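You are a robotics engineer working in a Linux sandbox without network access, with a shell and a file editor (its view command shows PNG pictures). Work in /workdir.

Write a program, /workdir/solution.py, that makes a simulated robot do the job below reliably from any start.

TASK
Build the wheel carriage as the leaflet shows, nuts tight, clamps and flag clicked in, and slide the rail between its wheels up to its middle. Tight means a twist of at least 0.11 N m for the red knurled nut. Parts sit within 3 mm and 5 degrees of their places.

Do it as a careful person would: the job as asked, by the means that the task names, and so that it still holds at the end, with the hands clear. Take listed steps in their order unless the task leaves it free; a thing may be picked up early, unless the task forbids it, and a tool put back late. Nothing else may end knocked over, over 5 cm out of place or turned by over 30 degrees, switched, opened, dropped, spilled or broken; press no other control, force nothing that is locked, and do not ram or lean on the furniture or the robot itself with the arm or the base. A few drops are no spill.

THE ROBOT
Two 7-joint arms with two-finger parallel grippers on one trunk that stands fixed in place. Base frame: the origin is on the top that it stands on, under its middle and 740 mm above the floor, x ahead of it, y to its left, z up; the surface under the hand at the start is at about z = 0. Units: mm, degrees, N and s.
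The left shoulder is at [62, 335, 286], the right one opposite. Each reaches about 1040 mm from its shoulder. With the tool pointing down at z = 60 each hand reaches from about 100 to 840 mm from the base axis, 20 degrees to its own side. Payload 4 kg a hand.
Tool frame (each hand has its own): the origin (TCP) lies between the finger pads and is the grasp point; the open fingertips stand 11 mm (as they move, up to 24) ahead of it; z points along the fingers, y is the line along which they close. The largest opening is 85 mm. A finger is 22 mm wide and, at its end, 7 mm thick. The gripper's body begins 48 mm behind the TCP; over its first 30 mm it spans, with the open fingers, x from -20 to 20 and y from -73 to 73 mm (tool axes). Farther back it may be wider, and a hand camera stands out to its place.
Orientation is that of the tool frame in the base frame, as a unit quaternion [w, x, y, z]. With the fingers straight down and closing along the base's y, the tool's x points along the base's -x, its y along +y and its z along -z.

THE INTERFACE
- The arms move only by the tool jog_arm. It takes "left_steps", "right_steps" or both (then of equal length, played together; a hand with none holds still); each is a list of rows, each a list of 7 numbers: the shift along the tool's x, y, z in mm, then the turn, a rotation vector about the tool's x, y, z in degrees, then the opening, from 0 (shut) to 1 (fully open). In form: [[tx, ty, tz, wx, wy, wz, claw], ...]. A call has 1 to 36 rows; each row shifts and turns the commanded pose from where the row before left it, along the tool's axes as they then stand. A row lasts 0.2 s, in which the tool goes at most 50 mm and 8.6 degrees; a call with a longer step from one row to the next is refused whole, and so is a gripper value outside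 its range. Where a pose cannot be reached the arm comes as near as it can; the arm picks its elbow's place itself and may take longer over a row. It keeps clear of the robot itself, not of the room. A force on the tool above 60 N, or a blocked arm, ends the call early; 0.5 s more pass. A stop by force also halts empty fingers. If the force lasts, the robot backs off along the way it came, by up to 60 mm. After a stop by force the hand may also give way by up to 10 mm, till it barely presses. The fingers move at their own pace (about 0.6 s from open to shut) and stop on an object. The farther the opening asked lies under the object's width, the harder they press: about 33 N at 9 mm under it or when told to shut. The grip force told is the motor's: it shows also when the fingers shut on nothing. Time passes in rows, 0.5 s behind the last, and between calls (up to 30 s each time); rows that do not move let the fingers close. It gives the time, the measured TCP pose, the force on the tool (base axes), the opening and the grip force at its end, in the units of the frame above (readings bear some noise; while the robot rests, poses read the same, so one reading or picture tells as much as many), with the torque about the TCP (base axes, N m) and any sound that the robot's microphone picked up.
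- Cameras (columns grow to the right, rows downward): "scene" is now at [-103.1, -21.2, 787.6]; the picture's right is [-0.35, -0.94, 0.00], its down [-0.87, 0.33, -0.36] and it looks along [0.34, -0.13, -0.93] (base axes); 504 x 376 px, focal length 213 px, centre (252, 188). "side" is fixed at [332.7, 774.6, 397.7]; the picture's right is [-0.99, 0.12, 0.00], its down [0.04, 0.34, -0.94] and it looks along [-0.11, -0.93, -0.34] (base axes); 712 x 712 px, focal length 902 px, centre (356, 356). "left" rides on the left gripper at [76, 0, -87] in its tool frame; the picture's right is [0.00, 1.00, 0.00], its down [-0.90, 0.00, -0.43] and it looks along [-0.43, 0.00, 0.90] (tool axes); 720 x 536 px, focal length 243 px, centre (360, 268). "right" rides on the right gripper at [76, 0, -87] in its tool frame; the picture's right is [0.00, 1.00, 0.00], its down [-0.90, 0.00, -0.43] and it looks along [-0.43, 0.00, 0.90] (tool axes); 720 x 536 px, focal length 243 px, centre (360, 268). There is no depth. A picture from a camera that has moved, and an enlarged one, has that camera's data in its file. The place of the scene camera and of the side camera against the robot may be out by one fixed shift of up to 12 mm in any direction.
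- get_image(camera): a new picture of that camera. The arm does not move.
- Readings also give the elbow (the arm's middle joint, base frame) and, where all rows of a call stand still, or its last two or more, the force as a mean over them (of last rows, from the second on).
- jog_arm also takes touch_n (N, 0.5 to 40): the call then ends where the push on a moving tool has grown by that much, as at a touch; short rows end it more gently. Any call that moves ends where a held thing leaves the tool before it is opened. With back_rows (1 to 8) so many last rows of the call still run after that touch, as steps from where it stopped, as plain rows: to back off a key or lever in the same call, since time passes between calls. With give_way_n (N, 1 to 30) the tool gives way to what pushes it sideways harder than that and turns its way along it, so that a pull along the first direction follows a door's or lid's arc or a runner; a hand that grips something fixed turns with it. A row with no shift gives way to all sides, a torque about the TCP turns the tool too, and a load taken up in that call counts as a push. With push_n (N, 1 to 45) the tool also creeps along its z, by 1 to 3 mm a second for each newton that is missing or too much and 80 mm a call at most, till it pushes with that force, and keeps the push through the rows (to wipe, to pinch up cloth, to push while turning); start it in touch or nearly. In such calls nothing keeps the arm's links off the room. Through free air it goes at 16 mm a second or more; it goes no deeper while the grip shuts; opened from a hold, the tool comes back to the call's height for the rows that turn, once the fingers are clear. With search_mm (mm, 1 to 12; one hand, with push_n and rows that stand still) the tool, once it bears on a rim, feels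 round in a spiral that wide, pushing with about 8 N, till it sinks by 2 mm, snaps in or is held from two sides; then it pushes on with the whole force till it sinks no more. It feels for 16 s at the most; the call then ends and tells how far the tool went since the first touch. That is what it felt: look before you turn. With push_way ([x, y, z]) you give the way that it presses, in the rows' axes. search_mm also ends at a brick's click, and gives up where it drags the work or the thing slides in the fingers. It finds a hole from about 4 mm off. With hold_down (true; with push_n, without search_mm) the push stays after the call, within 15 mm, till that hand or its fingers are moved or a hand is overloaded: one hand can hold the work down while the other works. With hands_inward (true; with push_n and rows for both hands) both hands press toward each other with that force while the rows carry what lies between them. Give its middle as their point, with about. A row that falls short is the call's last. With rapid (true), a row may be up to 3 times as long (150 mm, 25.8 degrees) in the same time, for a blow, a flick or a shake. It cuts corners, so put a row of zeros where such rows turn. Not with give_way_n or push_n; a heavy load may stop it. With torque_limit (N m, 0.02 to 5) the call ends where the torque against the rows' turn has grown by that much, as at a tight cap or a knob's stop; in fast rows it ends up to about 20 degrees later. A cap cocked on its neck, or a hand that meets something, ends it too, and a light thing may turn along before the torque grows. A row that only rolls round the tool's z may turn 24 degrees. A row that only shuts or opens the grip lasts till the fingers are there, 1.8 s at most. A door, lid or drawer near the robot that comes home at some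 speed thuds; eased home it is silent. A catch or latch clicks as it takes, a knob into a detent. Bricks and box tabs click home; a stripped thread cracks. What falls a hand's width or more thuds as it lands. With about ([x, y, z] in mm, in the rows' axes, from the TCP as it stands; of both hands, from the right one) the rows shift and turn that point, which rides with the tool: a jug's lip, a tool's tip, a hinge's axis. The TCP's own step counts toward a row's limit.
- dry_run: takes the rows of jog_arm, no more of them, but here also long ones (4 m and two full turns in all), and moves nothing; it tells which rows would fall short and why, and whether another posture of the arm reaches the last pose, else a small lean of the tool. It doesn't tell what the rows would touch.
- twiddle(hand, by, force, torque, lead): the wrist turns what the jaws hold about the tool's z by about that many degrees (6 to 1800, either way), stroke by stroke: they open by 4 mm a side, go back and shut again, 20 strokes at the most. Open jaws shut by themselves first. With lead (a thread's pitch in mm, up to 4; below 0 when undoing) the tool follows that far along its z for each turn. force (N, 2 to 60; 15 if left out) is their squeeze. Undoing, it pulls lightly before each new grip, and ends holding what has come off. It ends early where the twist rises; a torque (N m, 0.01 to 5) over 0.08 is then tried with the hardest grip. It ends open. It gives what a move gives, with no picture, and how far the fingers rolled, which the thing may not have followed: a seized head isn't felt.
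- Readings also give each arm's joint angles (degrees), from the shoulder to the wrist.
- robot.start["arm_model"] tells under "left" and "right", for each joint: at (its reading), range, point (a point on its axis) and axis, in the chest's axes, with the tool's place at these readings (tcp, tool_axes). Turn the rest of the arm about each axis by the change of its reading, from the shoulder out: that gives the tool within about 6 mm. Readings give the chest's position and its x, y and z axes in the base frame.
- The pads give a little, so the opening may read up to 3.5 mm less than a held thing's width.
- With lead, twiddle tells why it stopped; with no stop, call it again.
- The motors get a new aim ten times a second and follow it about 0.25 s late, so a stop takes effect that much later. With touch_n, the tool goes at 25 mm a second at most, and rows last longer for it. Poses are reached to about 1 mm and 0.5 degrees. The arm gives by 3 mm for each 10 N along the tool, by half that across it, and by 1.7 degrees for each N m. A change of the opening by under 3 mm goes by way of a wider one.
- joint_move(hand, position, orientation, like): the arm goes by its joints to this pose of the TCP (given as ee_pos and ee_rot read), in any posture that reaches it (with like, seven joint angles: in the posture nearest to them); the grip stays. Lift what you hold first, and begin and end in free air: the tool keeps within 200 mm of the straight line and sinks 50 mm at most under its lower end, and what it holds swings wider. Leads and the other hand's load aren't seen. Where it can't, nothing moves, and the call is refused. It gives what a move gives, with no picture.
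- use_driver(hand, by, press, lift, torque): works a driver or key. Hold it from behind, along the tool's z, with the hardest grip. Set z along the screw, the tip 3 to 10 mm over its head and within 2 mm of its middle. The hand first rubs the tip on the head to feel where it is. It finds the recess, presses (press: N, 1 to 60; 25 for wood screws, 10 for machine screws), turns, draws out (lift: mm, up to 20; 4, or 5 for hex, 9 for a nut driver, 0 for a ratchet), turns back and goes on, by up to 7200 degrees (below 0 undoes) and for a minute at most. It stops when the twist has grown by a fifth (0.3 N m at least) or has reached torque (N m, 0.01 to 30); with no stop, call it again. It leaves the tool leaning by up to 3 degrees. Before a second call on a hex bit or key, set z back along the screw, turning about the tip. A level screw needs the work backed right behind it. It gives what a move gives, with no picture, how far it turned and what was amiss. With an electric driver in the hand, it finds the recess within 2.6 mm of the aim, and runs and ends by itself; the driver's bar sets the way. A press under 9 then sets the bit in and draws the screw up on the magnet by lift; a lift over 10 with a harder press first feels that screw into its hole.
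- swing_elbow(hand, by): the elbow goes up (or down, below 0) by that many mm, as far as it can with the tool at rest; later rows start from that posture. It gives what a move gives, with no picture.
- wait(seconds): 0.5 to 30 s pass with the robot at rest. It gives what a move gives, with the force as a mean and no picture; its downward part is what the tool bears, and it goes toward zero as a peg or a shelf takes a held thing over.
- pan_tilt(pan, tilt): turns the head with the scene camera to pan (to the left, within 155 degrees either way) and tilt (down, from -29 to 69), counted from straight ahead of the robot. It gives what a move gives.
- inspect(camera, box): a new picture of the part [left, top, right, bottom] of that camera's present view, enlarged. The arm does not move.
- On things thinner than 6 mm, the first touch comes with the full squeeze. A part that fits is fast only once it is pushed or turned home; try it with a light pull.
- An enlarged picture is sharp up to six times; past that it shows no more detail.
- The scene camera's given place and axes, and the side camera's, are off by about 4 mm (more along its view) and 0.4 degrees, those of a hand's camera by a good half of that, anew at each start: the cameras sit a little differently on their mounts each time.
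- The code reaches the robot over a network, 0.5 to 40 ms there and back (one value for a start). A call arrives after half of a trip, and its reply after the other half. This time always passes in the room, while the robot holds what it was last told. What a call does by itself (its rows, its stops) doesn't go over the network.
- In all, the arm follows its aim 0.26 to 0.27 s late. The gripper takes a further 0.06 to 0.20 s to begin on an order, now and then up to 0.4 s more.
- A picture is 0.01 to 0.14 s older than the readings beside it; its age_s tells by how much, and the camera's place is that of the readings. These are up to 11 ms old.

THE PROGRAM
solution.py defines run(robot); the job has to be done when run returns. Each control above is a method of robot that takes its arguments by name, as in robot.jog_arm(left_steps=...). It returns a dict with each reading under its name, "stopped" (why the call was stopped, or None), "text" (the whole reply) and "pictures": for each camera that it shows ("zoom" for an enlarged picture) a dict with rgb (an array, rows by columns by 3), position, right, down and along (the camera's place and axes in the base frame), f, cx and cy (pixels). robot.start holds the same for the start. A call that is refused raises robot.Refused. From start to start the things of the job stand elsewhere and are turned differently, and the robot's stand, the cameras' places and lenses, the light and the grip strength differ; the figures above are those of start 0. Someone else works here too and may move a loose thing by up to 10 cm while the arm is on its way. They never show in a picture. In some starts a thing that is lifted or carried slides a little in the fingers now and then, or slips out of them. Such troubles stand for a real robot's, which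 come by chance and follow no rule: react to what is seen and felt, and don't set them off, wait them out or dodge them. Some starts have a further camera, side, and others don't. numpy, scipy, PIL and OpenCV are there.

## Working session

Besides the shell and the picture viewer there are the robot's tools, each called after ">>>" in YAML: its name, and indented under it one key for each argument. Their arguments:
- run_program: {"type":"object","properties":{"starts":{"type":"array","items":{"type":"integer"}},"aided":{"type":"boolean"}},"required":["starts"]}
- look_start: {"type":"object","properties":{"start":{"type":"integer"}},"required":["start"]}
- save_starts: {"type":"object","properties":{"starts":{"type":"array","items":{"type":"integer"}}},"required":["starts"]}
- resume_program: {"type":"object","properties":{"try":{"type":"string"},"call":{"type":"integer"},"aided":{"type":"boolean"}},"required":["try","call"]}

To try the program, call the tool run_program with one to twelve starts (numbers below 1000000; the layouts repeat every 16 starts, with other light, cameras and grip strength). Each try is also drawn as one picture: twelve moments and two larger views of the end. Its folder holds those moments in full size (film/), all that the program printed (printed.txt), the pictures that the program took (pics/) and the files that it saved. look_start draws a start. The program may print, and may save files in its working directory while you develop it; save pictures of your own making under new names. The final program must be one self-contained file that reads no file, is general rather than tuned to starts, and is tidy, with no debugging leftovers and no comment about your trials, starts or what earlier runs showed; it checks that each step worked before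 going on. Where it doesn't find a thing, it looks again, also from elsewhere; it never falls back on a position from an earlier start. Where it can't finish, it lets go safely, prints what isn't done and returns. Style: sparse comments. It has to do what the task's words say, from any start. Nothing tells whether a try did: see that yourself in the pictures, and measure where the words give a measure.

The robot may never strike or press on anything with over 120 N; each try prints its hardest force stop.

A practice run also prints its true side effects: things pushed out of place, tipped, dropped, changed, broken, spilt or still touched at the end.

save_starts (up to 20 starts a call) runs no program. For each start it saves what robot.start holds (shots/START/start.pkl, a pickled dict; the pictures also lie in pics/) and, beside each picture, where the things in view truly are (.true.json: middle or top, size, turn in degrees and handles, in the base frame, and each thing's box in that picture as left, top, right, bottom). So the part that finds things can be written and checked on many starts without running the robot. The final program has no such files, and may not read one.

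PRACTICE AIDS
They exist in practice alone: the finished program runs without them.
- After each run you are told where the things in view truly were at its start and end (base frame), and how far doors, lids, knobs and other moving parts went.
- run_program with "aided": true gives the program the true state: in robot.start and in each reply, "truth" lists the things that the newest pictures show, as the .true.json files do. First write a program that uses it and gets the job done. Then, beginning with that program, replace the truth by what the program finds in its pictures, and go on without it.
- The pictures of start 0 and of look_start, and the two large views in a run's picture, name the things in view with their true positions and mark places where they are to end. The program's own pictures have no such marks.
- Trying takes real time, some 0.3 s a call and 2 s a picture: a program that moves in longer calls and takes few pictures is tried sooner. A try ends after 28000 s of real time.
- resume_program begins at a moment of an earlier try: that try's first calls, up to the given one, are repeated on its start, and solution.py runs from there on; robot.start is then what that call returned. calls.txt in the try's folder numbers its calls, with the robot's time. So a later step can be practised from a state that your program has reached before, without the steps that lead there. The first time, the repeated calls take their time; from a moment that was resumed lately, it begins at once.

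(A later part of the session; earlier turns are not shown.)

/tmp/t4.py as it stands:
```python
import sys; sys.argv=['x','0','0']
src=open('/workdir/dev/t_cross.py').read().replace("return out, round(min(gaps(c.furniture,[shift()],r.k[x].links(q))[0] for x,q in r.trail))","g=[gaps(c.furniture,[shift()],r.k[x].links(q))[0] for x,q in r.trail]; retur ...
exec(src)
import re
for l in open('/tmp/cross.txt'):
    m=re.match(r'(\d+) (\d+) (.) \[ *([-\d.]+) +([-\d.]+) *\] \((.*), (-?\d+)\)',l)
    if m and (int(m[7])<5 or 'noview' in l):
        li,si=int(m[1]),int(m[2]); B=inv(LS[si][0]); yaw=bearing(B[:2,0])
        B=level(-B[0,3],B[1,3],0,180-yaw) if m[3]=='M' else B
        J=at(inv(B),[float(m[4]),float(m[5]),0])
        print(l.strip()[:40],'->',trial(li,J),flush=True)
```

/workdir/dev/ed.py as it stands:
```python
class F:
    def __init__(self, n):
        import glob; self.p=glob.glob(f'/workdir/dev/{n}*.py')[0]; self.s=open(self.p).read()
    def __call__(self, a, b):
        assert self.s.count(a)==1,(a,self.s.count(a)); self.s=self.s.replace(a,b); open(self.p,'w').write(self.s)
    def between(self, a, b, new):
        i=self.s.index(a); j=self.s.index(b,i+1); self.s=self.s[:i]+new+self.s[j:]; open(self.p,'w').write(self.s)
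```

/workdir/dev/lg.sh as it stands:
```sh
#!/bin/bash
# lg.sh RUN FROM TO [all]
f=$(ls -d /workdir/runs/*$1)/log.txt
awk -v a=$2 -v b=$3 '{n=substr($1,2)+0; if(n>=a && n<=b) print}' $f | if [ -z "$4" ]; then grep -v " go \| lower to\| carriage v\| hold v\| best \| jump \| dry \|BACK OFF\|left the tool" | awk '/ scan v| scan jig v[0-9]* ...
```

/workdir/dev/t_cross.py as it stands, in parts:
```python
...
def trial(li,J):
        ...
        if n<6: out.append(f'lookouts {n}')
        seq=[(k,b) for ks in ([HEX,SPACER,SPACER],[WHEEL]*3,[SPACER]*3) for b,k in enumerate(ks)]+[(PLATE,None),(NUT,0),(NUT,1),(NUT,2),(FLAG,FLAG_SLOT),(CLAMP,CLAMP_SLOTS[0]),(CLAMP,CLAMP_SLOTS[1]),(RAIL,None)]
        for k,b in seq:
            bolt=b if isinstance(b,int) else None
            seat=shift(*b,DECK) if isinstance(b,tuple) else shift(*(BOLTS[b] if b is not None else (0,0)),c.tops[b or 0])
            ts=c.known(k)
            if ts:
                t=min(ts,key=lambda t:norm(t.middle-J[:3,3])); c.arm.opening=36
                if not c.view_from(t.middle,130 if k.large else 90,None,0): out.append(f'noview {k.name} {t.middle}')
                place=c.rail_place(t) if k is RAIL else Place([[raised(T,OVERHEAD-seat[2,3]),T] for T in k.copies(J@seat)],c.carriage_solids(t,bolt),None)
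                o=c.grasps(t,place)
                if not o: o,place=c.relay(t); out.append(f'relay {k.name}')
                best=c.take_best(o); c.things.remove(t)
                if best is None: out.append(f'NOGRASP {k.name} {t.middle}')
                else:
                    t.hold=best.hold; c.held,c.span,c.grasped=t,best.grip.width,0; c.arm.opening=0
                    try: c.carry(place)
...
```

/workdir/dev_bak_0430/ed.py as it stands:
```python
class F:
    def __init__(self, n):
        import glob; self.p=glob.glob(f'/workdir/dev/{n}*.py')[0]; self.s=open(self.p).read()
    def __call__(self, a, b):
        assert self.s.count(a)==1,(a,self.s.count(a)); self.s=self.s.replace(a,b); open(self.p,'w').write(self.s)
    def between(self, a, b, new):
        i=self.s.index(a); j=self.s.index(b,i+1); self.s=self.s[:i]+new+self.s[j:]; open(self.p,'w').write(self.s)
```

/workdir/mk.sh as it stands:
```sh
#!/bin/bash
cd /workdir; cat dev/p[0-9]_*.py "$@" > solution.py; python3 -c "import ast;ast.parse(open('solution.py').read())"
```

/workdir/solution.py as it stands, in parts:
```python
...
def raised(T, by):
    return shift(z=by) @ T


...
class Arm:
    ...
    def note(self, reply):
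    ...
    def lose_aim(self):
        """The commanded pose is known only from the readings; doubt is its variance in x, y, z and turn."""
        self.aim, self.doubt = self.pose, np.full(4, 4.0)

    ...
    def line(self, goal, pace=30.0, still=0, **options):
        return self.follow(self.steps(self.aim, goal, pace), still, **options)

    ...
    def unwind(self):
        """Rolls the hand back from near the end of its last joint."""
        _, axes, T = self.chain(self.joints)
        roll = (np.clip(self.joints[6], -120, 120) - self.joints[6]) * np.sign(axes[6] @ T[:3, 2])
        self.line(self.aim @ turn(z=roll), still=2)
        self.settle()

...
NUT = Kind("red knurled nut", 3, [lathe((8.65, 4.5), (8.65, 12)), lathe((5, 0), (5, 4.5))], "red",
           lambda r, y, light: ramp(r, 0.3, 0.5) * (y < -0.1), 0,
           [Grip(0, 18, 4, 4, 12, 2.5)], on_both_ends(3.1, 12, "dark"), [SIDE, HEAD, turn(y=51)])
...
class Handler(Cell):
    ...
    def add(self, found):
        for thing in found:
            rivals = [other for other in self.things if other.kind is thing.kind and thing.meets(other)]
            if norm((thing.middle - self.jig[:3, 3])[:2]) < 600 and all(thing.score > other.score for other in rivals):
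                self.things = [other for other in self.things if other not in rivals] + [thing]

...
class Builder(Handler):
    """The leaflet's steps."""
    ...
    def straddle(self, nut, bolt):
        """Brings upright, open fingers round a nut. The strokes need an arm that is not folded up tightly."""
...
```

```bash
cd /workdir && sed -i 's/if not c.view_from(t.middle,130 if k.large else 90,None,0):/if not any(c.view_from(t.middle,(130 if k.large else 90)+m,None,0) for m in (0,50,100)):/' dev/t_cross.py && sed -i "s/if m and (int(m\[7\])<5 or 'noview' in l)/if m and 'noview' in l/" /tmp/t4.py && timeout 300 python3 /tmp/t4.py
./mk.sh; wc solution.py; python3 - <<'EOF'
import ast,re,collections
s=open('/workdir/solution.py').read(); t=ast.parse(s)
defs=set()
for n in ast.walk(t):
    if isinstance(n,(ast.FunctionDef,ast.ClassDef)): defs.add(n.name)
for n in t.body:
    if isinstance(n,ast.Assign):
        for x in n.targets:
            for y in ast.walk(x):
                if isinstance(y,ast.Name): defs.add(y.id)
    if isinstance(n,(ast.Import,ast.ImportFrom)):
        for a in n.names: defs.add(a.asname or a.name)
for d in sorted(defs):
    if len(re.findall(r'\b'+d+r'\b',s))<2: print('unused',d)
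st=collections.Counter(); ld=collections.Counter()
for n in ast.walk(t):
    if isinstance(n,ast.Attribute): (st if isinstance(n.ctx,ast.Store) else ld)[n.attr]+=1
print('stored never read',[a for a in st if not ld[a]])
for f in ast.walk(t):
    if isinstance(f,ast.FunctionDef):
        names=collections.Counter(n.id for n in ast.walk(f) if isinstance(n,ast.Name) and isinstance(n.ctx,ast.Load))
        for a in f.args.args:
            if a.arg!='self' and not names[a.arg]: print('unused arg',f.name,a.arg)
        for n in ast.walk(f):
            if isinstance(n,ast.Name) and isinstance(n.ctx,ast.Store) and not names[n.id] and n.id!='_': print('unused local',f.name,n.id)
print('max line',max(map(len,s.split('\n'))), sum(len(l)>140 for l in s.split('\n')))
print(re.findall(r'.*(?:print|open\(|pickle|truth|time\.).*',s))
print([l for l in s.split('\n') if '#' in l])
EOF
```

```text
3 14 M [176.  23.] (['noview red knurled -> ([], 40, 0, 1182, 'right', [])
3 13 - [172. -46.] (['noview red knurled -> ([], 40, 0, 1191, 'right', [])
6 14 - [164. -59.] (['noview red knurled -> ([], 40, 0, 1309, 'right', [])
 1918 12077 97075 solution.py
stored never read ['__doc__']
unused arg pale light
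unused arg blue light
max line 152 6
['            print(f"Stopped: {trouble}. Not done:", "; ".join(name for name, *_ in steps[k:]) + ".")']
['# ---------------------------------------------------------------- geometry', '# ---------------------------------------------------------------- pictures', '# ---------------------------------------------------------------- arms', '# ---------------------------------------------------------------- the room', '# ---------------------------------------------------------------- the parts', '# ---------------------------------------------------------------- getting about', '# ---------------------------------------------------------------- finding and holding parts', '# ---------------------------------------------------------------- the job']
```

```bash
cd /workdir && cat > /tmp/e3.py <<'EOF'
exec(open('/workdir/dev/ed.py').read())
f=F('p7')
f('''            except (Trouble, self.robot.Refused) as trouble:
''','''            except (Trouble, self.robot.Refused, ValueError, cv2.error) as trouble:
''')
EOF
python3 /tmp/e3.py; cat dev/trace.py | head -120; grep -h "twiddle" runs/035_start100/log.txt | cut -c1-330
```

```text
# dev tracing
def _wrap(cls, name, before=None, after=None):
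    f = getattr(cls, name)
    def g(self, *a, **k):
        s = before(self, *a, **k) if before else None
        r = f(self, *a, **k)
        if after: after(self, r, s, *a, **k)
        return r
    setattr(cls, name, g)
def _last(): return f"v{_N['pic']:03d}"
def _th(t): return f"{t.kind.name.split()[-1]} {t.middle} tilt {t.tilt:.0f} yaw {bearing(t.pose[:2,0]):.0f} sc {t.score:.2f}"
def _note(**k):
    with open('fits.pkl', 'ab') as f: _pk.dump(dict(view=_last(), **k), f)
_wrap(Handler, 'scan', after=lambda c, r, s, *a: log('scan', _last(), [len(c.known(k)) for k in KINDS]))
_wrap(Handler, 'examine', after=lambda c, r, s, t: (log('examine', _last(), r, _th(t)), _note(what='examine', kind=t.kind.name, pose=t.pose, ok=r)))
def _best(c, r, s, options):
    if r is None or r.hold is not None or r.part is not None:
        log('best', None if r is None else f"{r.arm.side} price {r.price:.1f} {ps(r.poses[-1])} open {r.opening}", 'of', len(options))
_wrap(Cell, 'take_best', after=_best)
def _hold(t): return f"{moved(inv(t.hold), t.kind.middle)} r {rotvec(inv(t.hold) @ turn(x=180))}"
_wrap(Handler, 'pick', after=lambda c, r, s, t, o: log('picked', _last(), t.kind.name, 'w', c.grasped, c.arm.width, 'hold', _hold(t)))
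def _ch(c, r, s, view):
    t = c.held; d = view.tool @ inv(t.hold) @ s @ inv(view.tool); p = moved(view.tool @ inv(s), t.kind.middle)
    log('hold', _last(), 'moved', (moved(d, p) - p) @ turn(z=bearing(view.tool[:2,1]))[:3,:3], f'{norm(rotvec(d)):.1f}deg', 'w', c.arm.width, 'shares', _S[:], 'pres %.2f' % presence(view, t.kind, view.tool @ inv(t.hold)))
    _note(what='hold', kind=t.kind.name, pose=view.tool @ inv(t.hold), old=view.tool @ inv(s))
_S = []
_fe = fit_edges
def fit_edges(*a, **k):
    r = _fe(*a, **k); _S.append(round(float(r[1]), 2)); return r
_wrap(Handler, 'check_hold', lambda c, v: (_S.clear(), c.held.hold)[1], _ch)
def _mc(c, r, s, view, by_plate):
    d = inv(s) @ c.arm.carriage; log('carriage', _last(), d[:2,3], f'{bearing(d[:2,0]):.1f}deg', _S[:]); _note(what='carriage', pose=c.arm.carriage, old=s, tops=list(c.tops), plate=by_plate)
_wrap(Builder, 'measure_carriage', lambda c, *a: (_S.clear(), c.arm.carriage)[1], _mc)
_wrap(Handler, 'lower', after=lambda c, r, s, pose, pace, force: log(f'lower to {pose[2,3]:.1f} f{force}: +{r:.1f}', 'side', (c.held.pose-pose)[:2,3], 'F', np.array(c.arm.reply.get(c.arm.side + '_ft_force')), 'STOP' if c.arm.reply['stopped'] else ''))
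_wrap(Cell, 'calibrate', after=lambda c, r, s, a: log('calibrate', a.side, r, c.jig[:2,3], a.camera_error, 'bias', a.bias))
_wrap(Arm, 'jump', after=lambda a, r, s, T: log('jump', a.side, r, s, a.joints.round()), before=lambda a, T: a.joints.round())
_wrap(Arm, 'swing_elbow', after=lambda a, r, s: log('SWING', a.side, a.joints.round()))
_wrap(Handler, 'back_off', before=lambda c: log('BACK OFF'))
_init = Trouble.__init__
def _ti(self, *a): _init(self, *a); log('TROUBLE', *a); _T.append(str(a[0])[-44:])
Trouble.__init__ = _ti; _T = []
_wrap(Builder, 'attempt', before=lambda c, step, *a: log('=====', step.__name__, *[getattr(x, 'name', x) for x in a if not isinstance(x, Arm)], f"real {_time.time()-_N['t0']:.0f}"))
def _save(c, step, *a):
    r = [x.reply for x in c.arms]
    for x in c.arms: x.reply = {'stopped': None}
    class P(_pk.Pickler):
        def persistent_id(self, o):
            if isinstance(o, Kind): return ('kind', o.name)
            if isinstance(o, Spy): return ('robot', 0)
            if isinstance(o, type) and o.__name__ in ('Arm', 'Thing', 'Solid', 'Grip'): return ('cls', o.__name__)
    with open(f"state{_N['call']}.pkl", 'wb') as f: P(f).dump((_N['step'], c.__dict__))
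    _N['step'] += 1
    for x, y in zip(c.arms, r): x.reply = y
_N['step'] = 0
_wrap(Builder, 'attempt', before=_save)
_run = run
def run(robot):
    try: _run(Spy(robot))
    except Exception:
        log(_tb.format_exc()); print(_tb.format_exc()[-500:])
    print(_N['call'], 'calls', round(_N['t']), 's; real', round(_time.time()-_N['t0']), _T[:8])
_wrap(Builder, 'has_caught', lambda c: _S.clear(), lambda c, r, s: log('caught', _last(), r, _S[:]))
_wrap(Builder, 'see_rail', after=lambda c, r, s: log('see rail', _last(), moved(inv(c.arm.carriage) @ r, RAIL.middle), rotvec(inv(c.arm.carriage) @ r), _S[-3:], 'C-jig', (inv(c.jig) @ c.arm.carriage)[:2, 3], round(wrap(bearing((inv(c.jig) @ c.arm.carriage)[:2, 0]), 180), 1)))
_wrap(Builder, 'check_rail', lambda c: c.held.hold, lambda c, r, s: log('rail hold', _last(), (s @ inv(c.held.hold))[:3, 3], rotvec(s @ inv(c.held.hold))))
[326 457s] twiddle fingers rolled: 910.0 | strokes: 6
[327 527s] twiddle fingers rolled: 900.0 | strokes: 6
[328 575s] twiddle fingers rolled: 360.0 | strokes: 5 | stopped: the twist at the wrist rose to the torque asked for
[356 664s] twiddle fingers rolled: 870.0 | strokes: 6
[357 734s] twiddle fingers rolled: 900.0 | strokes: 6
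[358 783s] twiddle fingers rolled: 373.0 | strokes: 5 | stopped: the twist at the wrist rose to the torque asked for
[386 872s] twiddle fingers rolled: 840.0 | strokes: 6
[387 942s] twiddle fingers rolled: 900.0 | strokes: 6
[388 1002s] twiddle fingers rolled: 423.0 | strokes: 6 | stopped: the twist at the wrist rose to the torque asked for
```

```bash
cd /workdir && cat > dev/x10.py <<'EOF'

# dev: after the third nut, feel how far the first two still turn at 0.12 N m
_steps = Builder.steps
def _recheck(self):
    for k, nut in enumerate([t for t in self.built if t.kind is NUT][:2]):
        self.straddle(nut, k); arm = self.arm
        r = arm.note(self.robot.twiddle(hand=arm.side, by=200, lead=0.8, torque=0.12))
        print('recheck', k, [l for l in r['text'].split('\n') if 'rolled' in l or 'stopped' in l])
        arm.lose_aim(); arm.opening = 28; arm.line(raised(arm.aim, 40), 10); arm.unwind()
def steps(self):
    s = _steps(self); return s[:14] + [('recheck', self.recheck)] + s[14:]
Builder.recheck = _recheck; Builder.steps = steps
EOF
./mk.sh dev/log.py dev/trace.py dev/x10.py; python3 - <<'EOF'
src=open('/workdir/solution.py').read()
print(src.count('def steps'))
EOF
```

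```text
3
```

>>> run_program:
  starts: [115,114,121,124]

```text
start 115: the program ran to its end; ended at 1419 s after 620 calls; force stops 0; side effects: none; picture: runs/036_start115/film.png
truly, at the start (base frame, mm): round spacer middle [245.0, -48.0, 5.0], turned -144.0 degrees; guide wheel middle [267.0, -95.0, 5.0], turned 79.0 degrees; round spacer middle [247.0, -321.0, 5.0], turned -107.0 degrees; round spacer middle [270.0, -166.0, 5.0], turned -71.0 degrees; guide wheel middle [171.0, -202.0, 5.0], turned -27.0 degrees; round spacer middle [315.0, -403.0, 5.0], turned -143.0 degrees; guide wheel middle [129.0, -88.0, 5.0], turned -78.0 degrees; round spacer middle [371.0, -30.0, 5.0], turned 7.0 degrees; hex spacer middle [282.0, 64.0, 5.0], turned -64.0 degrees; top plate middle [453.0, -293.0, 18.0], turned -57.0 degrees; slotted rail middle [418.0, -134.0, 10.0], turned -49.0 degrees; red knurled nut middle [413.0, -371.0, 6.0], turned -53.0 degrees; red knurled nut middle [347.0, -422.0, 6.0], turned -78.0 degrees; red knurled nut middle [312.0, -473.0, 6.0], turned -22.0 degrees; belt clamp middle [475.0, -356.0, 16.0], turned -57.0 degrees; belt clamp middle [494.0, -386.0, 16.0], turned -57.0 degrees
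truly, at the end (base frame, mm): round spacer middle [339.0, -244.0, 41.0], turned -150.0 degrees; guide wheel middle [339.0, -244.0, 31.0], turned 75.0 degrees; round spacer middle [339.0, -244.0, 21.0], turned -107.0 degrees; round spacer middle [307.0, -213.0, 21.0], turned -75.0 degrees; guide wheel middle [293.0, -259.0, 31.0], turned 179.0 degrees; round spacer middle [293.0, -259.0, 41.0], turned 57.0 degrees; guide wheel middle [308.0, -213.0, 31.0], turned -101.0 degrees; round spacer middle [307.0, -213.0, 41.0], turned 0.0 degrees; hex spacer middle [294.0, -258.0, 21.0], turned -97.0 degrees; top plate middle [307.0, -243.0, 49.0], turned -45.0 degrees; slotted rail middle [309.0, -244.0, 30.0], turned 136.0 degrees; red knurled nut middle [293.0, -258.0, 59.0], turned -46.0 degrees; red knurled nut middle [338.0, -244.0, 59.0], turned -70.0 degrees; red knurled nut middle [307.0, -213.0, 59.0], turned -15.0 degrees; belt clamp middle [318.0, -274.0, 56.0], turned -45.0 degrees; belt clamp middle [277.0, -233.0, 56.0], turned -45.0 degrees
recheck 0 ['fingers rolled: 1.0', 'stopped: the twist at the wrist rose to the torque asked for']
recheck 1 ['fingers rolled: 8.0', 'stopped: the twist at the wrist rose to the torque asked for']
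620 calls 1419 s; real 2441 ['the round spacer is not between the fingers']

start 114: the program ran to its end; ended at 862 s after 904 calls; force stops 0; side effects: none; picture: runs/036_start114/film.png
truly, at the start (base frame, mm): round spacer middle [151.0, -115.0, 5.0], turned -127.0 degrees; guide wheel middle [257.0, 136.0, 5.0], turned -111.0 degrees; round spacer middle [74.0, 36.0, 5.0], turned 93.0 degrees; round spacer middle [315.0, 117.0, 5.0], turned 57.0 degrees; guide wheel middle [334.0, 184.0, 5.0], turned -125.0 degrees; round spacer middle [294.0, -74.0, 5.0], turned 21.0 degrees; guide wheel middle [419.0, 243.0, 5.0], turned -83.0 degrees; round spacer middle [256.0, 232.0, 5.0], turned -72.0 degrees; hex spacer middle [450.0, 323.0, 5.0], turned 176.0 degrees; top plate middle [324.0, -176.0, 18.0], turned -102.0 degrees; slotted rail middle [400.0, 47.0, 10.0], turned -81.0 degrees; red knurled nut middle [58.0, -56.0, 6.0], turned -159.0 degrees; red knurled nut middle [201.0, -112.0, 6.0], turned -115.0 degrees; red knurled nut middle [104.0, -189.0, 6.0], turned -53.0 degrees; belt clamp middle [295.0, -237.0, 16.0], turned -102.0 degrees; belt clamp middle [288.0, -271.0, 16.0], turned -102.0 degrees
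truly, at the end (base frame, mm): round spacer middle [151.0, -115.0, 5.0], turned -127.0 degrees; guide wheel middle [257.0, 136.0, 5.0], turned -111.0 degrees; round spacer middle [74.0, 36.0, 5.0], turned 93.0 degrees; round spacer middle [315.0, 117.0, 5.0], turned 57.0 degrees; guide wheel middle [334.0, 184.0, 5.0], turned -125.0 degrees; round spacer middle [294.0, -74.0, 5.0], turned 21.0 degrees; guide wheel middle [419.0, 243.0, 5.0], turned -83.0 degrees; round spacer middle [256.0, 232.0, 5.0], turned -72.0 degrees; hex spacer middle [450.0, 323.0, 5.0], turned 176.0 degrees; top plate middle [324.0, -176.0, 18.0], turned -102.0 degrees; slotted rail middle [400.0, 47.0, 10.0], turned -81.0 degrees; red knurled nut middle [58.0, -56.0, 6.0], turned -159.0 degrees; red knurled nut middle [201.0, -112.0, 6.0], turned -115.0 degrees; red knurled nut middle [104.0, -189.0, 6.0], turned -53.0 degrees; belt clamp middle [295.0, -237.0, 16.0], turned -102.0 degrees; belt clamp middle [288.0, -271.0, 16.0], turned -102.0 degrees
Stopped: the right arm finds no way to its rest. Not done: put a hex spacer on the lone bolt; put a round spacer on the first bolt of the pair; put a round spacer on the second bolt of the pair; put a guide wheel on the lone bolt; put a guide wheel on the first bolt of the pair; put a guide wheel on the second bolt of the pair; put a round spacer on the lone bolt; put a round spacer on the first bolt of the pair; put a round spacer on the second bolt of the pair; put the top plate on; screw a nut tight on the lone bolt; screw a nut tight on the first bolt of the pair; screw a nut tight on the second bolt of the pair; recheck; click the sensor flag in; click a belt clamp in; click a belt clamp in; slide the rail in up to its middle.
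904 calls 862 s; real 586 ['the right arm finds no way to its rest', 'the right arm finds no way to its rest', 'the right arm finds no way to its rest', 'the right arm finds no way to its rest', 'the right arm finds no way to its rest', 'the right arm finds no way to its rest', 'the right arm finds no way to its rest', 'the right arm finds no way to its rest']

start 121: the program ran to its end; ended at 1304 s after 563 calls; force stops 0; side effects: none; picture: runs/036_start121/film.png
truly, at the start (base frame, mm): round spacer middle [184.0, -514.0, 5.0], turned 58.0 degrees; guide wheel middle [221.0, -158.0, 5.0], turned -20.0 degrees; round spacer middle [288.0, -493.0, 5.0], turned -112.0 degrees; round spacer middle [320.0, -200.0, 5.0], turned 80.0 degrees; guide wheel middle [160.0, -132.0, 5.0], turned -33.0 degrees; round spacer middle [328.0, -414.0, 5.0], turned -153.0 degrees; guide wheel middle [186.0, -36.0, 5.0], turned -17.0 degrees; round spacer middle [213.0, -334.0, 5.0], turned 110.0 degrees; hex spacer middle [267.0, 17.0, 5.0], turned 129.0 degrees; top plate middle [472.0, -306.0, 18.0], turned -70.0 degrees; slotted rail middle [352.0, -142.0, 10.0], turned -46.0 degrees; red knurled nut middle [361.0, -382.0, 6.0], turned -155.0 degrees; red knurled nut middle [188.0, -458.0, 6.0], turned -37.0 degrees; red knurled nut middle [407.0, -477.0, 6.0], turned -12.0 degrees; belt clamp middle [480.0, -373.0, 16.0], turned -70.0 degrees; belt clamp middle [492.0, -406.0, 16.0], turned -70.0 degrees
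truly, at the end (base frame, mm): round spacer middle [272.0, -248.0, 41.0], turned 48.0 degrees; guide wheel middle [257.0, -294.0, 31.0], turned -17.0 degrees; round spacer middle [303.0, -279.0, 41.0], turned -128.0 degrees; round spacer middle [272.0, -248.0, 21.0], turned 58.0 degrees; guide wheel middle [303.0, -279.0, 31.0], turned -41.0 degrees; round spacer middle [257.0, -294.0, 41.0], turned -152.0 degrees; guide wheel middle [272.0, -248.0, 31.0], turned -29.0 degrees; round spacer middle [303.0, -279.0, 21.0], turned 65.0 degrees; hex spacer middle [257.0, -294.0, 21.0], turned 138.0 degrees; top plate middle [272.0, -279.0, 49.0], turned -45.0 degrees; slotted rail middle [272.0, -278.0, 30.0], turned -45.0 degrees; red knurled nut middle [257.0, -294.0, 59.0], turned -105.0 degrees; red knurled nut middle [303.0, -280.0, 59.0], turned -29.0 degrees; red knurled nut middle [271.0, -248.0, 59.0], turned -5.0 degrees; belt clamp middle [283.0, -309.0, 56.0], turned -45.0 degrees; belt clamp middle [242.0, -268.0, 56.0], turned 135.0 degrees
recheck 0 ['fingers rolled: 2.0', 'stopped: the twist at the wrist rose to the torque asked for']
recheck 1 ['fingers rolled: 2.0', 'stopped: the twist at the wrist rose to the torque asked for']
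563 calls 1304 s; real 1976 []

start 124: the program ran to its end; ended at 675 s after 448 calls; force stops 0; side effects: none; picture: runs/036_start124/film.png
truly, at the start (base frame, mm): round spacer middle [444.0, -392.0, 5.0], turned 106.0 degrees; guide wheel middle [162.0, -175.0, 5.0], turned -6.0 degrees; round spacer middle [321.0, -147.0, 5.0], turned 161.0 degrees; round spacer middle [357.0, -167.0, 5.0], turned -99.0 degrees; guide wheel middle [129.0, -68.0, 5.0], turned -138.0 degrees; round spacer middle [336.0, -14.0, 5.0], turned -169.0 degrees; guide wheel middle [208.0, -87.0, 5.0], turned -71.0 degrees; round spacer middle [165.0, -104.0, 5.0], turned 23.0 degrees; hex spacer middle [90.0, -1.0, 5.0], turned -150.0 degrees; top plate middle [472.0, -252.0, 18.0], turned -36.0 degrees; slotted rail middle [284.0, -40.0, 10.0], turned -39.0 degrees; red knurled nut middle [256.0, -380.0, 6.0], turned -43.0 degrees; red knurled nut middle [333.0, -291.0, 6.0], turned -51.0 degrees; red knurled nut middle [285.0, -361.0, 6.0], turned -45.0 degrees; belt clamp middle [515.0, -303.0, 16.0], turned -36.0 degrees; belt clamp middle [581.0, -345.0, 10.0], turned 37.0 degrees
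truly, at the end (base frame, mm): round spacer middle [305.0, -206.0, 40.0], turned 57.0 degrees; guide wheel middle [261.0, -222.0, 30.0], turned -58.0 degrees; round spacer middle [299.0, -252.0, 26.0], turned 63.0 degrees; round spacer middle [305.0, -209.0, 20.0], turned 138.0 degrees; guide wheel middle [298.0, -251.0, 36.0], turned -176.0 degrees; round spacer middle [298.0, -249.0, 46.0], turned 139.0 degrees; guide wheel middle [305.0, -208.0, 30.0], turned -115.0 degrees; round spacer middle [260.0, -221.0, 40.0], turned -27.0 degrees; hex spacer middle [261.0, -224.0, 20.0], turned 142.0 degrees; top plate middle [281.0, -223.0, 50.0], turned -100.0 degrees; slotted rail middle [284.0, -40.0, 10.0], turned -39.0 degrees; red knurled nut middle [256.0, -380.0, 6.0], turned -43.0 degrees; red knurled nut middle [259.0, -219.0, 60.0], turned -46.0 degrees; red knurled nut middle [285.0, -361.0, 6.0], turned -45.0 degrees; belt clamp middle [515.0, -303.0, 16.0], turned -36.0 degrees; belt clamp middle [581.0, -345.0, 10.0], turned 37.0 degrees
Stopped: the carriage is not in its place in the jig. Not done: screw a nut tight on the lone bolt; screw a nut tight on the first bolt of the pair; screw a nut tight on the second bolt of the pair; recheck; click the sensor flag in; click a belt clamp in; click a belt clamp in; slide the rail in up to its middle.
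448 calls 674 s; real 750 ['the guide wheel slipped out of the fingers', 'the guide wheel is not between the fingers', 'the nut is not tight on the plate', 'the nut is not tight on the plate', 'the carriage is not in its place in the jig', 'the carriage is not in its place in the jig', 'the carriage is not in its place in the jig', 'the carriage is not in its place in the jig']
```

```bash
cd /workdir; W=260 dev/lg.sh 036_start114 0 140 all | head -90
```

```text
[0 0s] ===== prepare real 0
[2 5s] jump right True [-33.  21. -73.  89.  20.  85. 139.] [ 18.   8.  -2.  90.   0.  82. 161.]
[5 14s] go right [  99.9 -556.6  400. ] yaw -80 swing 0 True off [-0.7 -0.4 -0.2] J [-44 -14  26 100   6  93 -10]
[7 17s] jump right True [-44. -14.  26. 100.   6.  93. -10.] [-76. -12.   3. 100.   1.  92.  -1.]
[9 20s] jump left True [  1.  24. -43.  81.  16.  81. 136.] [ 30.  19.   0.  82.   0.  79. 151.]
[12 29s] go left [ 99.9 556.4 400. ] yaw 80 swing 0 True off [-0.3  0.2 -1. ] J [-27 -17  36 100  10  93 -17]
[14 32s] jump left True [-27. -17.  36. 100.  10.  93. -17.] [-77. -12.   2. 100.   0.  92.  -1.]
[18 41s] jump right True [-28. -22. -36. 127. -14.  71.  59.] [ 27. -16.  -1. 128.  -0.  68.  33.]
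[20 45s] go right [303.4   3.4 155. ] yaw 172 swing 0 True off [-1. -1.  0.] J [ 41  26 -18 106  10  50 109]
[23 49s] go right [242.8  -7.4 130. ] yaw 97 swing 0 True off [-0.3  0.3  1.4] J [ 62  22   2 116  -1  42  38]
[26 52s] go right [187.4 -19.5 155. ] yaw 27 swing 0 True off [1.5 0.9 0.7] J [ 80  16  16 120  -6  45 -33]
[29 55s] go right [231.   18.7 130. ] yaw -48 swing 0 True off [-0.1 -0.   1.1] J [ 90  27  36 113 -22  46 -90]
[30 55s] calibrate right True [244.3   9.9] [ 1.6  0.5  1.8 -0.1  0.3  0.2] bias [-0.5  0.1  0.1]
[32 60s] jump right True [ 93.  21.  38. 109. -16.  56. -95.] [  64.   19.    0.  108.   -0.   54. -112.]
[36 69s] jump right True [ 52. -36.  30. 111.  17. 100. -93.] [-25. -23.   0. 110.   0.  93. -44.]
[38 71s] go right [  99.9 -556.6  400. ] yaw -80 swing 0 True off [0.6 0.  0.9] J [-30 -16  35 100   9  94 -16]
[40 75s] jump right True [-30. -16.  35. 100.   9.  93. -16.] [-75. -12.   4. 100.   1.  92.  -1.]
[44 83s] jump left True [-28. -22. -34. 128. -13.  71.  60.] [ 24. -17.  -0. 129.  -0.  68.  35.]
[46 87s] go left [303.4  20.2 155. ] yaw -170 swing 0 True off [-0.5 -1.   0.5] J [ 40  24 -16 109   9  49 110]
[49 91s] go left [242.6  24.8 130. ] yaw -95 swing 0 True off [-0.3  0.3 -0.2] J [ 59  21   0 119   0  40  37]
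[52 94s] go left [186.9  35.3 155. ] yaw -25 swing 0 True off [ 0.8 -0.1 -0.6] J [ 80  14  16 123  -6  43 -35]
[55 97s] go left [231.6  -1.6 130. ] yaw 50 swing 0 True off [0.1 0.1 0.6] J [ 88  25  34 116 -20  45 -92]
[56 97s] calibrate left True [244.8   9. ] [-1.2  1.4  1.9 -0.3  0.1 -0.1] bias [ 0.1 -0.8 -0.1]
[58 101s] go left [143.6 166.9 222. ] yaw 60 swing 12 True off [ 0.7 -1.  -1.4] J [  98   -3   37  128    0   66 -121]
[60 101s] scan v010 [0, 0, 1, 0, 0, 0, 1, 0]
[62 104s] jump left True [  98.   -3.   37.  128.   -0.   66. -121.] [  70.   -2.   10.  127.   -2.   66. -119.]
[64 107s] go left [333.8 204.9 230. ] yaw 60 swing 0 True off [-0.7  0.9  0.4] J [ 49   4  27 118  -2  58 -81]
[66 107s] scan v012 [0, 0, 3, 0, 0, 0, 2, 0]
[68 111s] go left [334.8 -25.1 230. ] yaw 60 swing 0 True off [-0.6 -0.4  0.7] J [  66   23   20   93   -9   66 -104]
[70 111s] scan v014 [1, 0, 3, 1, 0, 0, 3, 0]
[72 114s] go left [ 321.3 -240.5  230. ] yaw 30 swing 0 True off [-1.3  0.4  0.3] J [ 70  48  11  47  -8  86 -92]
[73 114s] scan v015 [1, 1, 3, 1, 2, 0, 4, 1]
[75 118s] go left [  94.7 -193.8  228.1] yaw 30 swing 12 True off [-0.4  0.1 -0.4] J [  93   25   10   91   -4   52 -112]
[76 118s] scan v016 [1, 1, 3, 3, 2, 0, 4, 1]
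[78 120s] go left [100.2 -11.5 230. ] yaw 30 swing 0 True off [0.3 0.4 0.2] J [  91   10    9  111   -2   59 -111]
[79 120s] scan v017 [1, 1, 3, 3, 2, 0, 5, 1]
[81 124s] go left [ 323.1 -177.6  148. ] yaw 30 swing 0 True off [ 0.6 -0.7  0.7] J [ 70  43  13  73 -10  65 -86]
[82 124s] examine v018 True plate [ 323.8 -177.7   18. ] tilt 0 yaw -101 sc 2.69
[82 124s] ===== thread hex spacer 0 real 103
[84 127s] go left [192.9 -21.  170. ] yaw 30 swing 0 True off [-0.1  0.6 -0.3] J [ 80  19  14 112  -6  49 -93]
[87 129s] go left [100.2 -11.5 230. ] yaw 30 swing 0 True off [0.2 0.1 0.3] J [  92   10   10  111   -2   59 -111]
[88 129s] scan v020 [1, 1, 3, 3, 2, 0, 5, 1]
[90 132s] go left [  94.7 -193.8  228.1] yaw 30 swing 12 True off [ 0.4 -1.2  0.6] J [  94   25   11   91   -5   53 -112]
[91 132s] scan v021 [1, 1, 3, 3, 2, 0, 5, 1]
[93 135s] go left [ 321.3 -240.5  230. ] yaw 30 swing 0 True off [ 0.6 -0.8 -0.8] J [ 69  48  11  47  -8  85 -91]
[94 135s] scan v022 [1, 1, 3, 3, 2, 0, 5, 1]
[96 138s] go left [320.2 -10.5 230. ] yaw 30 swing 0 True off [ 0.   0.1 -0. ] J [ 61  20  12  97  -5  64 -78]
[97 138s] scan v023 [1, 1, 3, 3, 2, 0, 5, 1]
[99 142s] go left [319.1 219.5 230. ] yaw 30 swing 0 True off [ 1.  -0.4  0.5] J [ 42   2  20 120  -1  58 -52]
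[100 142s] scan v024 [1, 1, 3, 3, 2, 0, 5, 1]
[102 145s] go left [129.3 181.2 226.3] yaw 30 swing 12 True off [-0.3  0.2  0.1] J [ 58  -4  -3 129  -2  68 -89]
[103 145s] scan v025 [1, 1, 3, 3, 2, 0, 5, 1]
[105 148s] go left [214.8 -42.9 170. ] yaw 60 swing 0 True off [-0.1 -0.4 -0.6] J [  70   22    3  107   -2   51 -126]
[108 150s] go left [224.3  89.4 230. ] yaw 60 swing 0 True off [0.4 0.9 0.5] J [  61    3    6  119    0   58 -115]
[109 150s] scan v027 [1, 1, 3, 3, 2, 0, 5, 1]
[111 153s] go left [ 225.4 -140.6  230. ] yaw 60 swing 0 True off [-1.4 -1.2 -0.8] J [  72   29    2   82   -1   69 -130]
[112 153s] scan v028 [1, 1, 3, 3, 2, 0, 5, 1]
[114 162s] go left [ 274.6 -344.5  227.1] yaw 180 swing 12 True off [-0.3 -1.1 -0.9] J [ 60  57 -44  40  38  80  93]
[115 162s] scan v029 [1, 1, 3, 3, 2, 0, 5, 1]
[117 166s] jump left True [ 60.  57. -44.  40.  38.  80.  93.] [ 71.  52.  -2.  41.   1.  75. 108.]
[119 168s] go left [ 476.1 -304.6  217.1] yaw 180 swing 25 True off [-1.6 -1.9 -0.1] J [ 55  50  -3  52   2  54 122]
[120 168s] scan v030 [1, 1, 3, 3, 2, 0, 5, 1]
[121 168s] dry left_steps left hand would fall short: row 17, 18 (row 17: the arm would meet the other arm; short by 12.0 mm and 2.0 degrees; another posture of the arm reaches the last pose)
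[122 168s] dry left_steps left hand would fall short: row 17, 18 (row 17: the arm would meet the other arm; short by 12.0 mm and 2.0 degrees; another posture of the arm reaches the last pose)
[123 168s] dry left_steps left hand would fall short: row 17, 18 (row 17: the arm would meet the other arm; short by 12.0 mm and 2.0 degrees; another posture of the arm reaches the last pose)
[123 168s] go left [  36.6 -223.8  159.1] yaw -120 swing 38 False off [438.1 -82.6  57.9] J [ 55  50  -3  52   2  54 122]
[126 178s] go left [ 99.9 556.4 400. ] yaw 80 swing 0 True off [0.5 0.  0.5] J [ 11 -32  48 100  23 101 -43]
[128 183s] jump left True [ 11. -32.  48. 100.  23. 101. -43.] [-77. -12.   3. 100.   1.  92.  -0.]
[130 189s] go right [  -4.3 -462.8  222.2] yaw 120 swing 12 True off [ 0.2  0.5 -0. ] J [-109   -7   10  132   -1   67 -120]
[131 189s] scan v031 [1, 1, 3, 3, 2, 0, 5, 1]
[135 195s] jump right True [-111.  -27.   21.  107.    9.  105. -109.] [-152.  -23.    2.  107.    4.  103.  -86.]
[137 199s] go right [  25.4 -141.7  230. ] yaw 120 swing 0 True off [-0.2 -0.7 -0.5] J [-148  -53   49  133   37   88  -58]
[138 199s] scan v032 [1, 1, 3, 3, 2, 0, 5, 1]
[140 201s] REFUSED joint_move it found no way there; nothing moved
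[140 201s] jump right False [-152.  -44.   36.  104.   26.  112.  -49.] [-152.  -44.   36.  104.   26.  112.  -49.]
```

```bash
cd /workdir && W=260 dev/lg.sh 036_start124 0 450 | head -70; echo ......; W=260 dev/lg.sh 036_start124 345 420 all | head -70
```

```text
[0 0s] ===== prepare real 0
[20 32s] calibrate left True [ 272.6 -209.3] [ 1.   1.6  2.6  0.3 -0.2  0.1] bias [ 0.  -0.7 -0.1]
[36 58s] calibrate right True [ 272.3 -208.5] [-2.5  0.7  1.8  0.1  0.2 -0.4] bias [-0.2  0.2 -0.2]
[41 69s] scan v010 [1, 0, 3, 0, 0, 1, 1, 0]
[44 72s] scan v011 [1, 0, 3, 0, 0, 1, 4, 0]
[59 88s] examine v016 True plate [ 471.8 -251.9   18. ] tilt 0 yaw -36 sc 2.70
[59 88s] ===== thread hex spacer 0 real 76
[62 93s] examine v017 True spacer [89.4 -1.7  5. ] tilt 0 yaw 31 sc 2.68
[69 103s] picked v018 hex spacer w 12.2 12.2 hold [-0.5  0.  23.8] r [ 8.8  8.8 89.7]
[81 119s] ===== thread round spacer 1 real 102
[84 122s] examine v020 True spacer [ 320.8 -147.3    5. ] tilt 0 yaw 0 sc 2.71
[91 130s] picked v021 round spacer w 12.2 12.2 hold [ 0.8  0.  20.7] r [ 0.   0.1 -0. ]
[103 146s] ===== thread round spacer 2 real 126
[106 148s] examine v023 True spacer [ 356.8 -167.9    5. ] tilt 0 yaw 0 sc 2.38
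[113 156s] picked v024 round spacer w 11.8 11.8 hold [-0.1 -0.  20.2] r [ 0.  -0.4  0. ]
[125 173s] ===== thread guide wheel 0 real 154
[128 176s] examine v026 True wheel [ 161.2 -175.1    5. ] tilt 0 yaw 0 sc 2.48
[131 184s] swing_elbow right hand out of reach, approached as far as the arm can: row 1
[131 184s] SWING right [  43.  -24.   11.  107.    8.  103. -100.]
[146 206s] picked v027 guide wheel w 23.8 23.8 hold [-2.2 -0.  18.6] r [ 0.  -0.1 -0. ]
[158 221s] ===== thread guide wheel 1 real 202
[161 224s] examine v029 True wheel [207.9 -87.6   5. ] tilt 0 yaw 0 sc 2.64
[168 232s] TROUBLE the guide wheel slipped out of the fingers
[173 238s] scan v031 [1, 1, 2, 3, 2, 0, 3, 1]
[176 240s] examine v032 True wheel [206.8 -86.3   5. ] tilt 0 yaw 0 sc 2.66
[181 246s] TROUBLE the guide wheel is not between the fingers
[186 253s] examine v034 False wheel [206.8 -86.3   5. ] tilt 0 yaw 0 sc 2.66
[189 255s] scan v035 [1, 1, 2, 3, 2, 0, 3, 1]
[192 258s] examine v036 True wheel [128.4 -68.4   5. ] tilt 0 yaw 0 sc 2.58
[199 267s] picked v037 guide wheel w 23.9 23.9 hold [ 0.7  0.  20.1] r [-0.   0.1  0. ]
[209 279s] caught v038 False []
[216 287s] caught v039 False []
[221 293s] caught v039 False []
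[228 303s] ===== thread guide wheel 2 real 294
[231 306s] examine v040 True wheel [141.4 -27.9   5. ] tilt 0 yaw 0 sc 2.41
[238 314s] picked v041 guide wheel w 23.8 23.8 hold [ 0.2 -0.  21.4] r [ 0.  -0.1  0. ]
[248 326s] caught v042 False []
[257 338s] ===== thread round spacer 0 real 331
[260 341s] examine v044 True spacer [ 164.6 -104.4    5. ] tilt 0 yaw 0 sc 2.39
[267 348s] picked v045 round spacer w 12.0 12.0 hold [-0.1 -0.  21.9] r [ 0.  -0.2 -0. ]
[279 362s] ===== thread round spacer 1 real 359
[282 366s] examine v047 True spacer [336.  -15.1   5. ] tilt 0 yaw 0 sc 2.48
[289 373s] picked v048 round spacer w 11.8 11.8 hold [-0.1 -0.  20.9] r [ 0.  -0.2  0. ]
[301 388s] ===== thread round spacer 2 real 387
[304 391s] examine v050 True spacer [ 443.9 -392.3    5. ] tilt 0 yaw 0 sc 2.47
[315 411s] picked v051 round spacer w 12.0 12.0 hold [-2.4 -0.  21.3] r [0.  0.1 0. ]
[327 426s] ===== thread top plate real 416
[330 428s] examine v053 True plate [ 471.6 -252.    18. ] tilt 0 yaw -36 sc 2.71
[337 437s] picked v054 top plate w 57.8 57.8 hold [-0.7  0.  13.7] r [0.  0.1 0. ]
[349 453s] ===== screw_on 0 real 445
[352 455s] examine v056 True nut [ 332.7 -291.4    6. ] tilt 0 yaw 0 sc 2.58
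[359 464s] picked v057 red knurled nut w 18.2 18.2 hold [ 6.2  0.  22.3] r [ 0.  11.4  0. ]
[371 477s] caught v059 True [0.22, 0.46]
[387 518s] twiddle fingers rolled: 247.0 | strokes: 2 | stopped: the grip shut on nothing
[390 521s] TROUBLE the nut is not tight on the plate
[404 595s] twiddle fingers rolled: 840.0 | strokes: 6
[405 639s] twiddle fingers rolled: 360.0 | strokes: 3 | stopped: the grip shut on nothing
[408 642s] TROUBLE the nut is not tight on the plate
[417 648s] TROUBLE the carriage is not in its place in the jig
[426 655s] TROUBLE the carriage is not in its place in the jig
[435 662s] TROUBLE the carriage is not in its place in the jig
[444 668s] TROUBLE the carriage is not in its place in the jig
[444 668s] ===== g real 748
[446 670s] ===== park real 749
......
[346 449s] lower to 58.0 f6: +0.4 side [0.3 0.2] F [ 0.1 -0.9 -0.3] 
[347 451s] lower to 43.0 f7: +3.4 side [0.4 0. ] F [ 0.2 -0.3  1.6] STOP
[349 453s] ===== screw_on 0 real 445
[351 455s] go right [ 334.1 -290.5   96. ] yaw -30 swing 0 True off [ 1.1 -0.7  0.1] J [ -9  20 -21 133  14  29 -53]
[352 455s] examine v056 True nut [ 332.7 -291.4    6. ] tilt 0 yaw 0 sc 2.58
[355 457s] go right [ 336.9 -293.8   74.8] yaw -30 swing 11 True off [ 0.6 -0.1 -0.3] J [-18  30 -26 126  10  37 -44]
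[355 457s] best right price 2.0 [ 330.9 -290.4   28.5] yaw -30 swing 11 open 32 of 126
[359 464s] picked v057 red knurled nut w 18.2 18.2 hold [ 6.2  0.  22.3] r [ 0.  11.4  0. ]
[362 466s] go right [ 256.  -222.9  117.1] yaw -29 swing 11 True off [ 0.4 -0.3 -0.2] J [-11  18 -33 135   1  38 -52]
[362 466s] best right price 0.0 [ 256.  -222.9   81.1] yaw -29 swing 11 open None of 13
[364 467s] hold v058 moved [ 0.2 -0.2 -0. ] 0.0deg w 18.2 shares [0.84] pres 0.83
[364 467s] carriage v058 [0.  0.3] -0.2deg [0.93]
[365 469s] lower to 67.0 f6: +-0.2 side [1.2 0.7] F [ 0.4 -0.7  0.4] 
[366 470s] lower to 67.0 f6: +-0.0 side [ 0.7 -0.4] F [-0.3 -0.7 -1.1] 
[368 473s] lower to 58.0 f6: +3.7 side [0.3 0.9] F [-0.8 -0.1 -2.2] STOP
[371 477s] lower to 60.9 f4: +0.6 side [1.2 0.7] F [ 0.4  0.1 -0.6] 
[371 477s] caught v059 True [0.22, 0.46]
[373 478s] BACK OFF
[377 486s] go right [ 100.  -556.4  400. ] yaw -80 swing 0 True off [-1.7  3.5  1.1] J [-48 -14  23 100   5  93  -9]
[379 489s] jump right True [-48. -15.  23. 100.   5.  92.  -9.] [-75. -12.   3. 100.   1.  92.  -1.]
[382 493s] go left [ 257.6 -223.5  129.3] yaw 61 swing 0 True off [-0.2 -2.1  1.3] J [  66   47   -8   69    7   65 -135]
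[382 493s] best left price 2.8 [ 257.6 -223.5   89.3] yaw 61 swing 0 open 27 of 44
[384 494s] carriage v060 [-0.4 -0.3] -0.8deg [0.57]
[387 518s] twiddle fingers rolled: 247.0 | strokes: 2 | stopped: the grip shut on nothing
[390 521s] TROUBLE the nut is not tight on the plate
[390 521s] BACK OFF
[392 523s] BACK OFF
[396 529s] jump left True [ 50.  51. -48.  64.  36.  79.  45.] [70. 43. -2. 65.  2. 72. 67.]
[399 531s] go left [ 257.1 -223.9  120.7] yaw -136 swing 0 True off [-0.3  0.   0. ] J [69 47 -2 70  2 63 64]
[399 531s] best left price 0.3 [ 257.1 -223.9   80.7] yaw -136 swing 0 open 27 of 44
[401 532s] carriage v063 [ 0.  -1.4] 2.1deg [0.39]
[404 595s] twiddle fingers rolled: 840.0 | strokes: 6
[405 639s] twiddle fingers rolled: 360.0 | strokes: 3 | stopped: the grip shut on nothing
[408 642s] TROUBLE the nut is not tight on the plate
[408 642s] BACK OFF
[410 644s] BACK OFF
[415 647s] go left [ 256.7 -225.4  122.1] yaw -74 swing 0 True off [ 0.9 -0.2 -0.2] J [66 48 -9 69  7 64 -1]
[415 647s] best left price 0.3 [ 256.7 -225.4   82.1] yaw -74 swing 0 open 27 of 44
[417 648s] TROUBLE the carriage is not in its place in the jig
[417 648s] BACK OFF
[419 650s] BACK OFF
```

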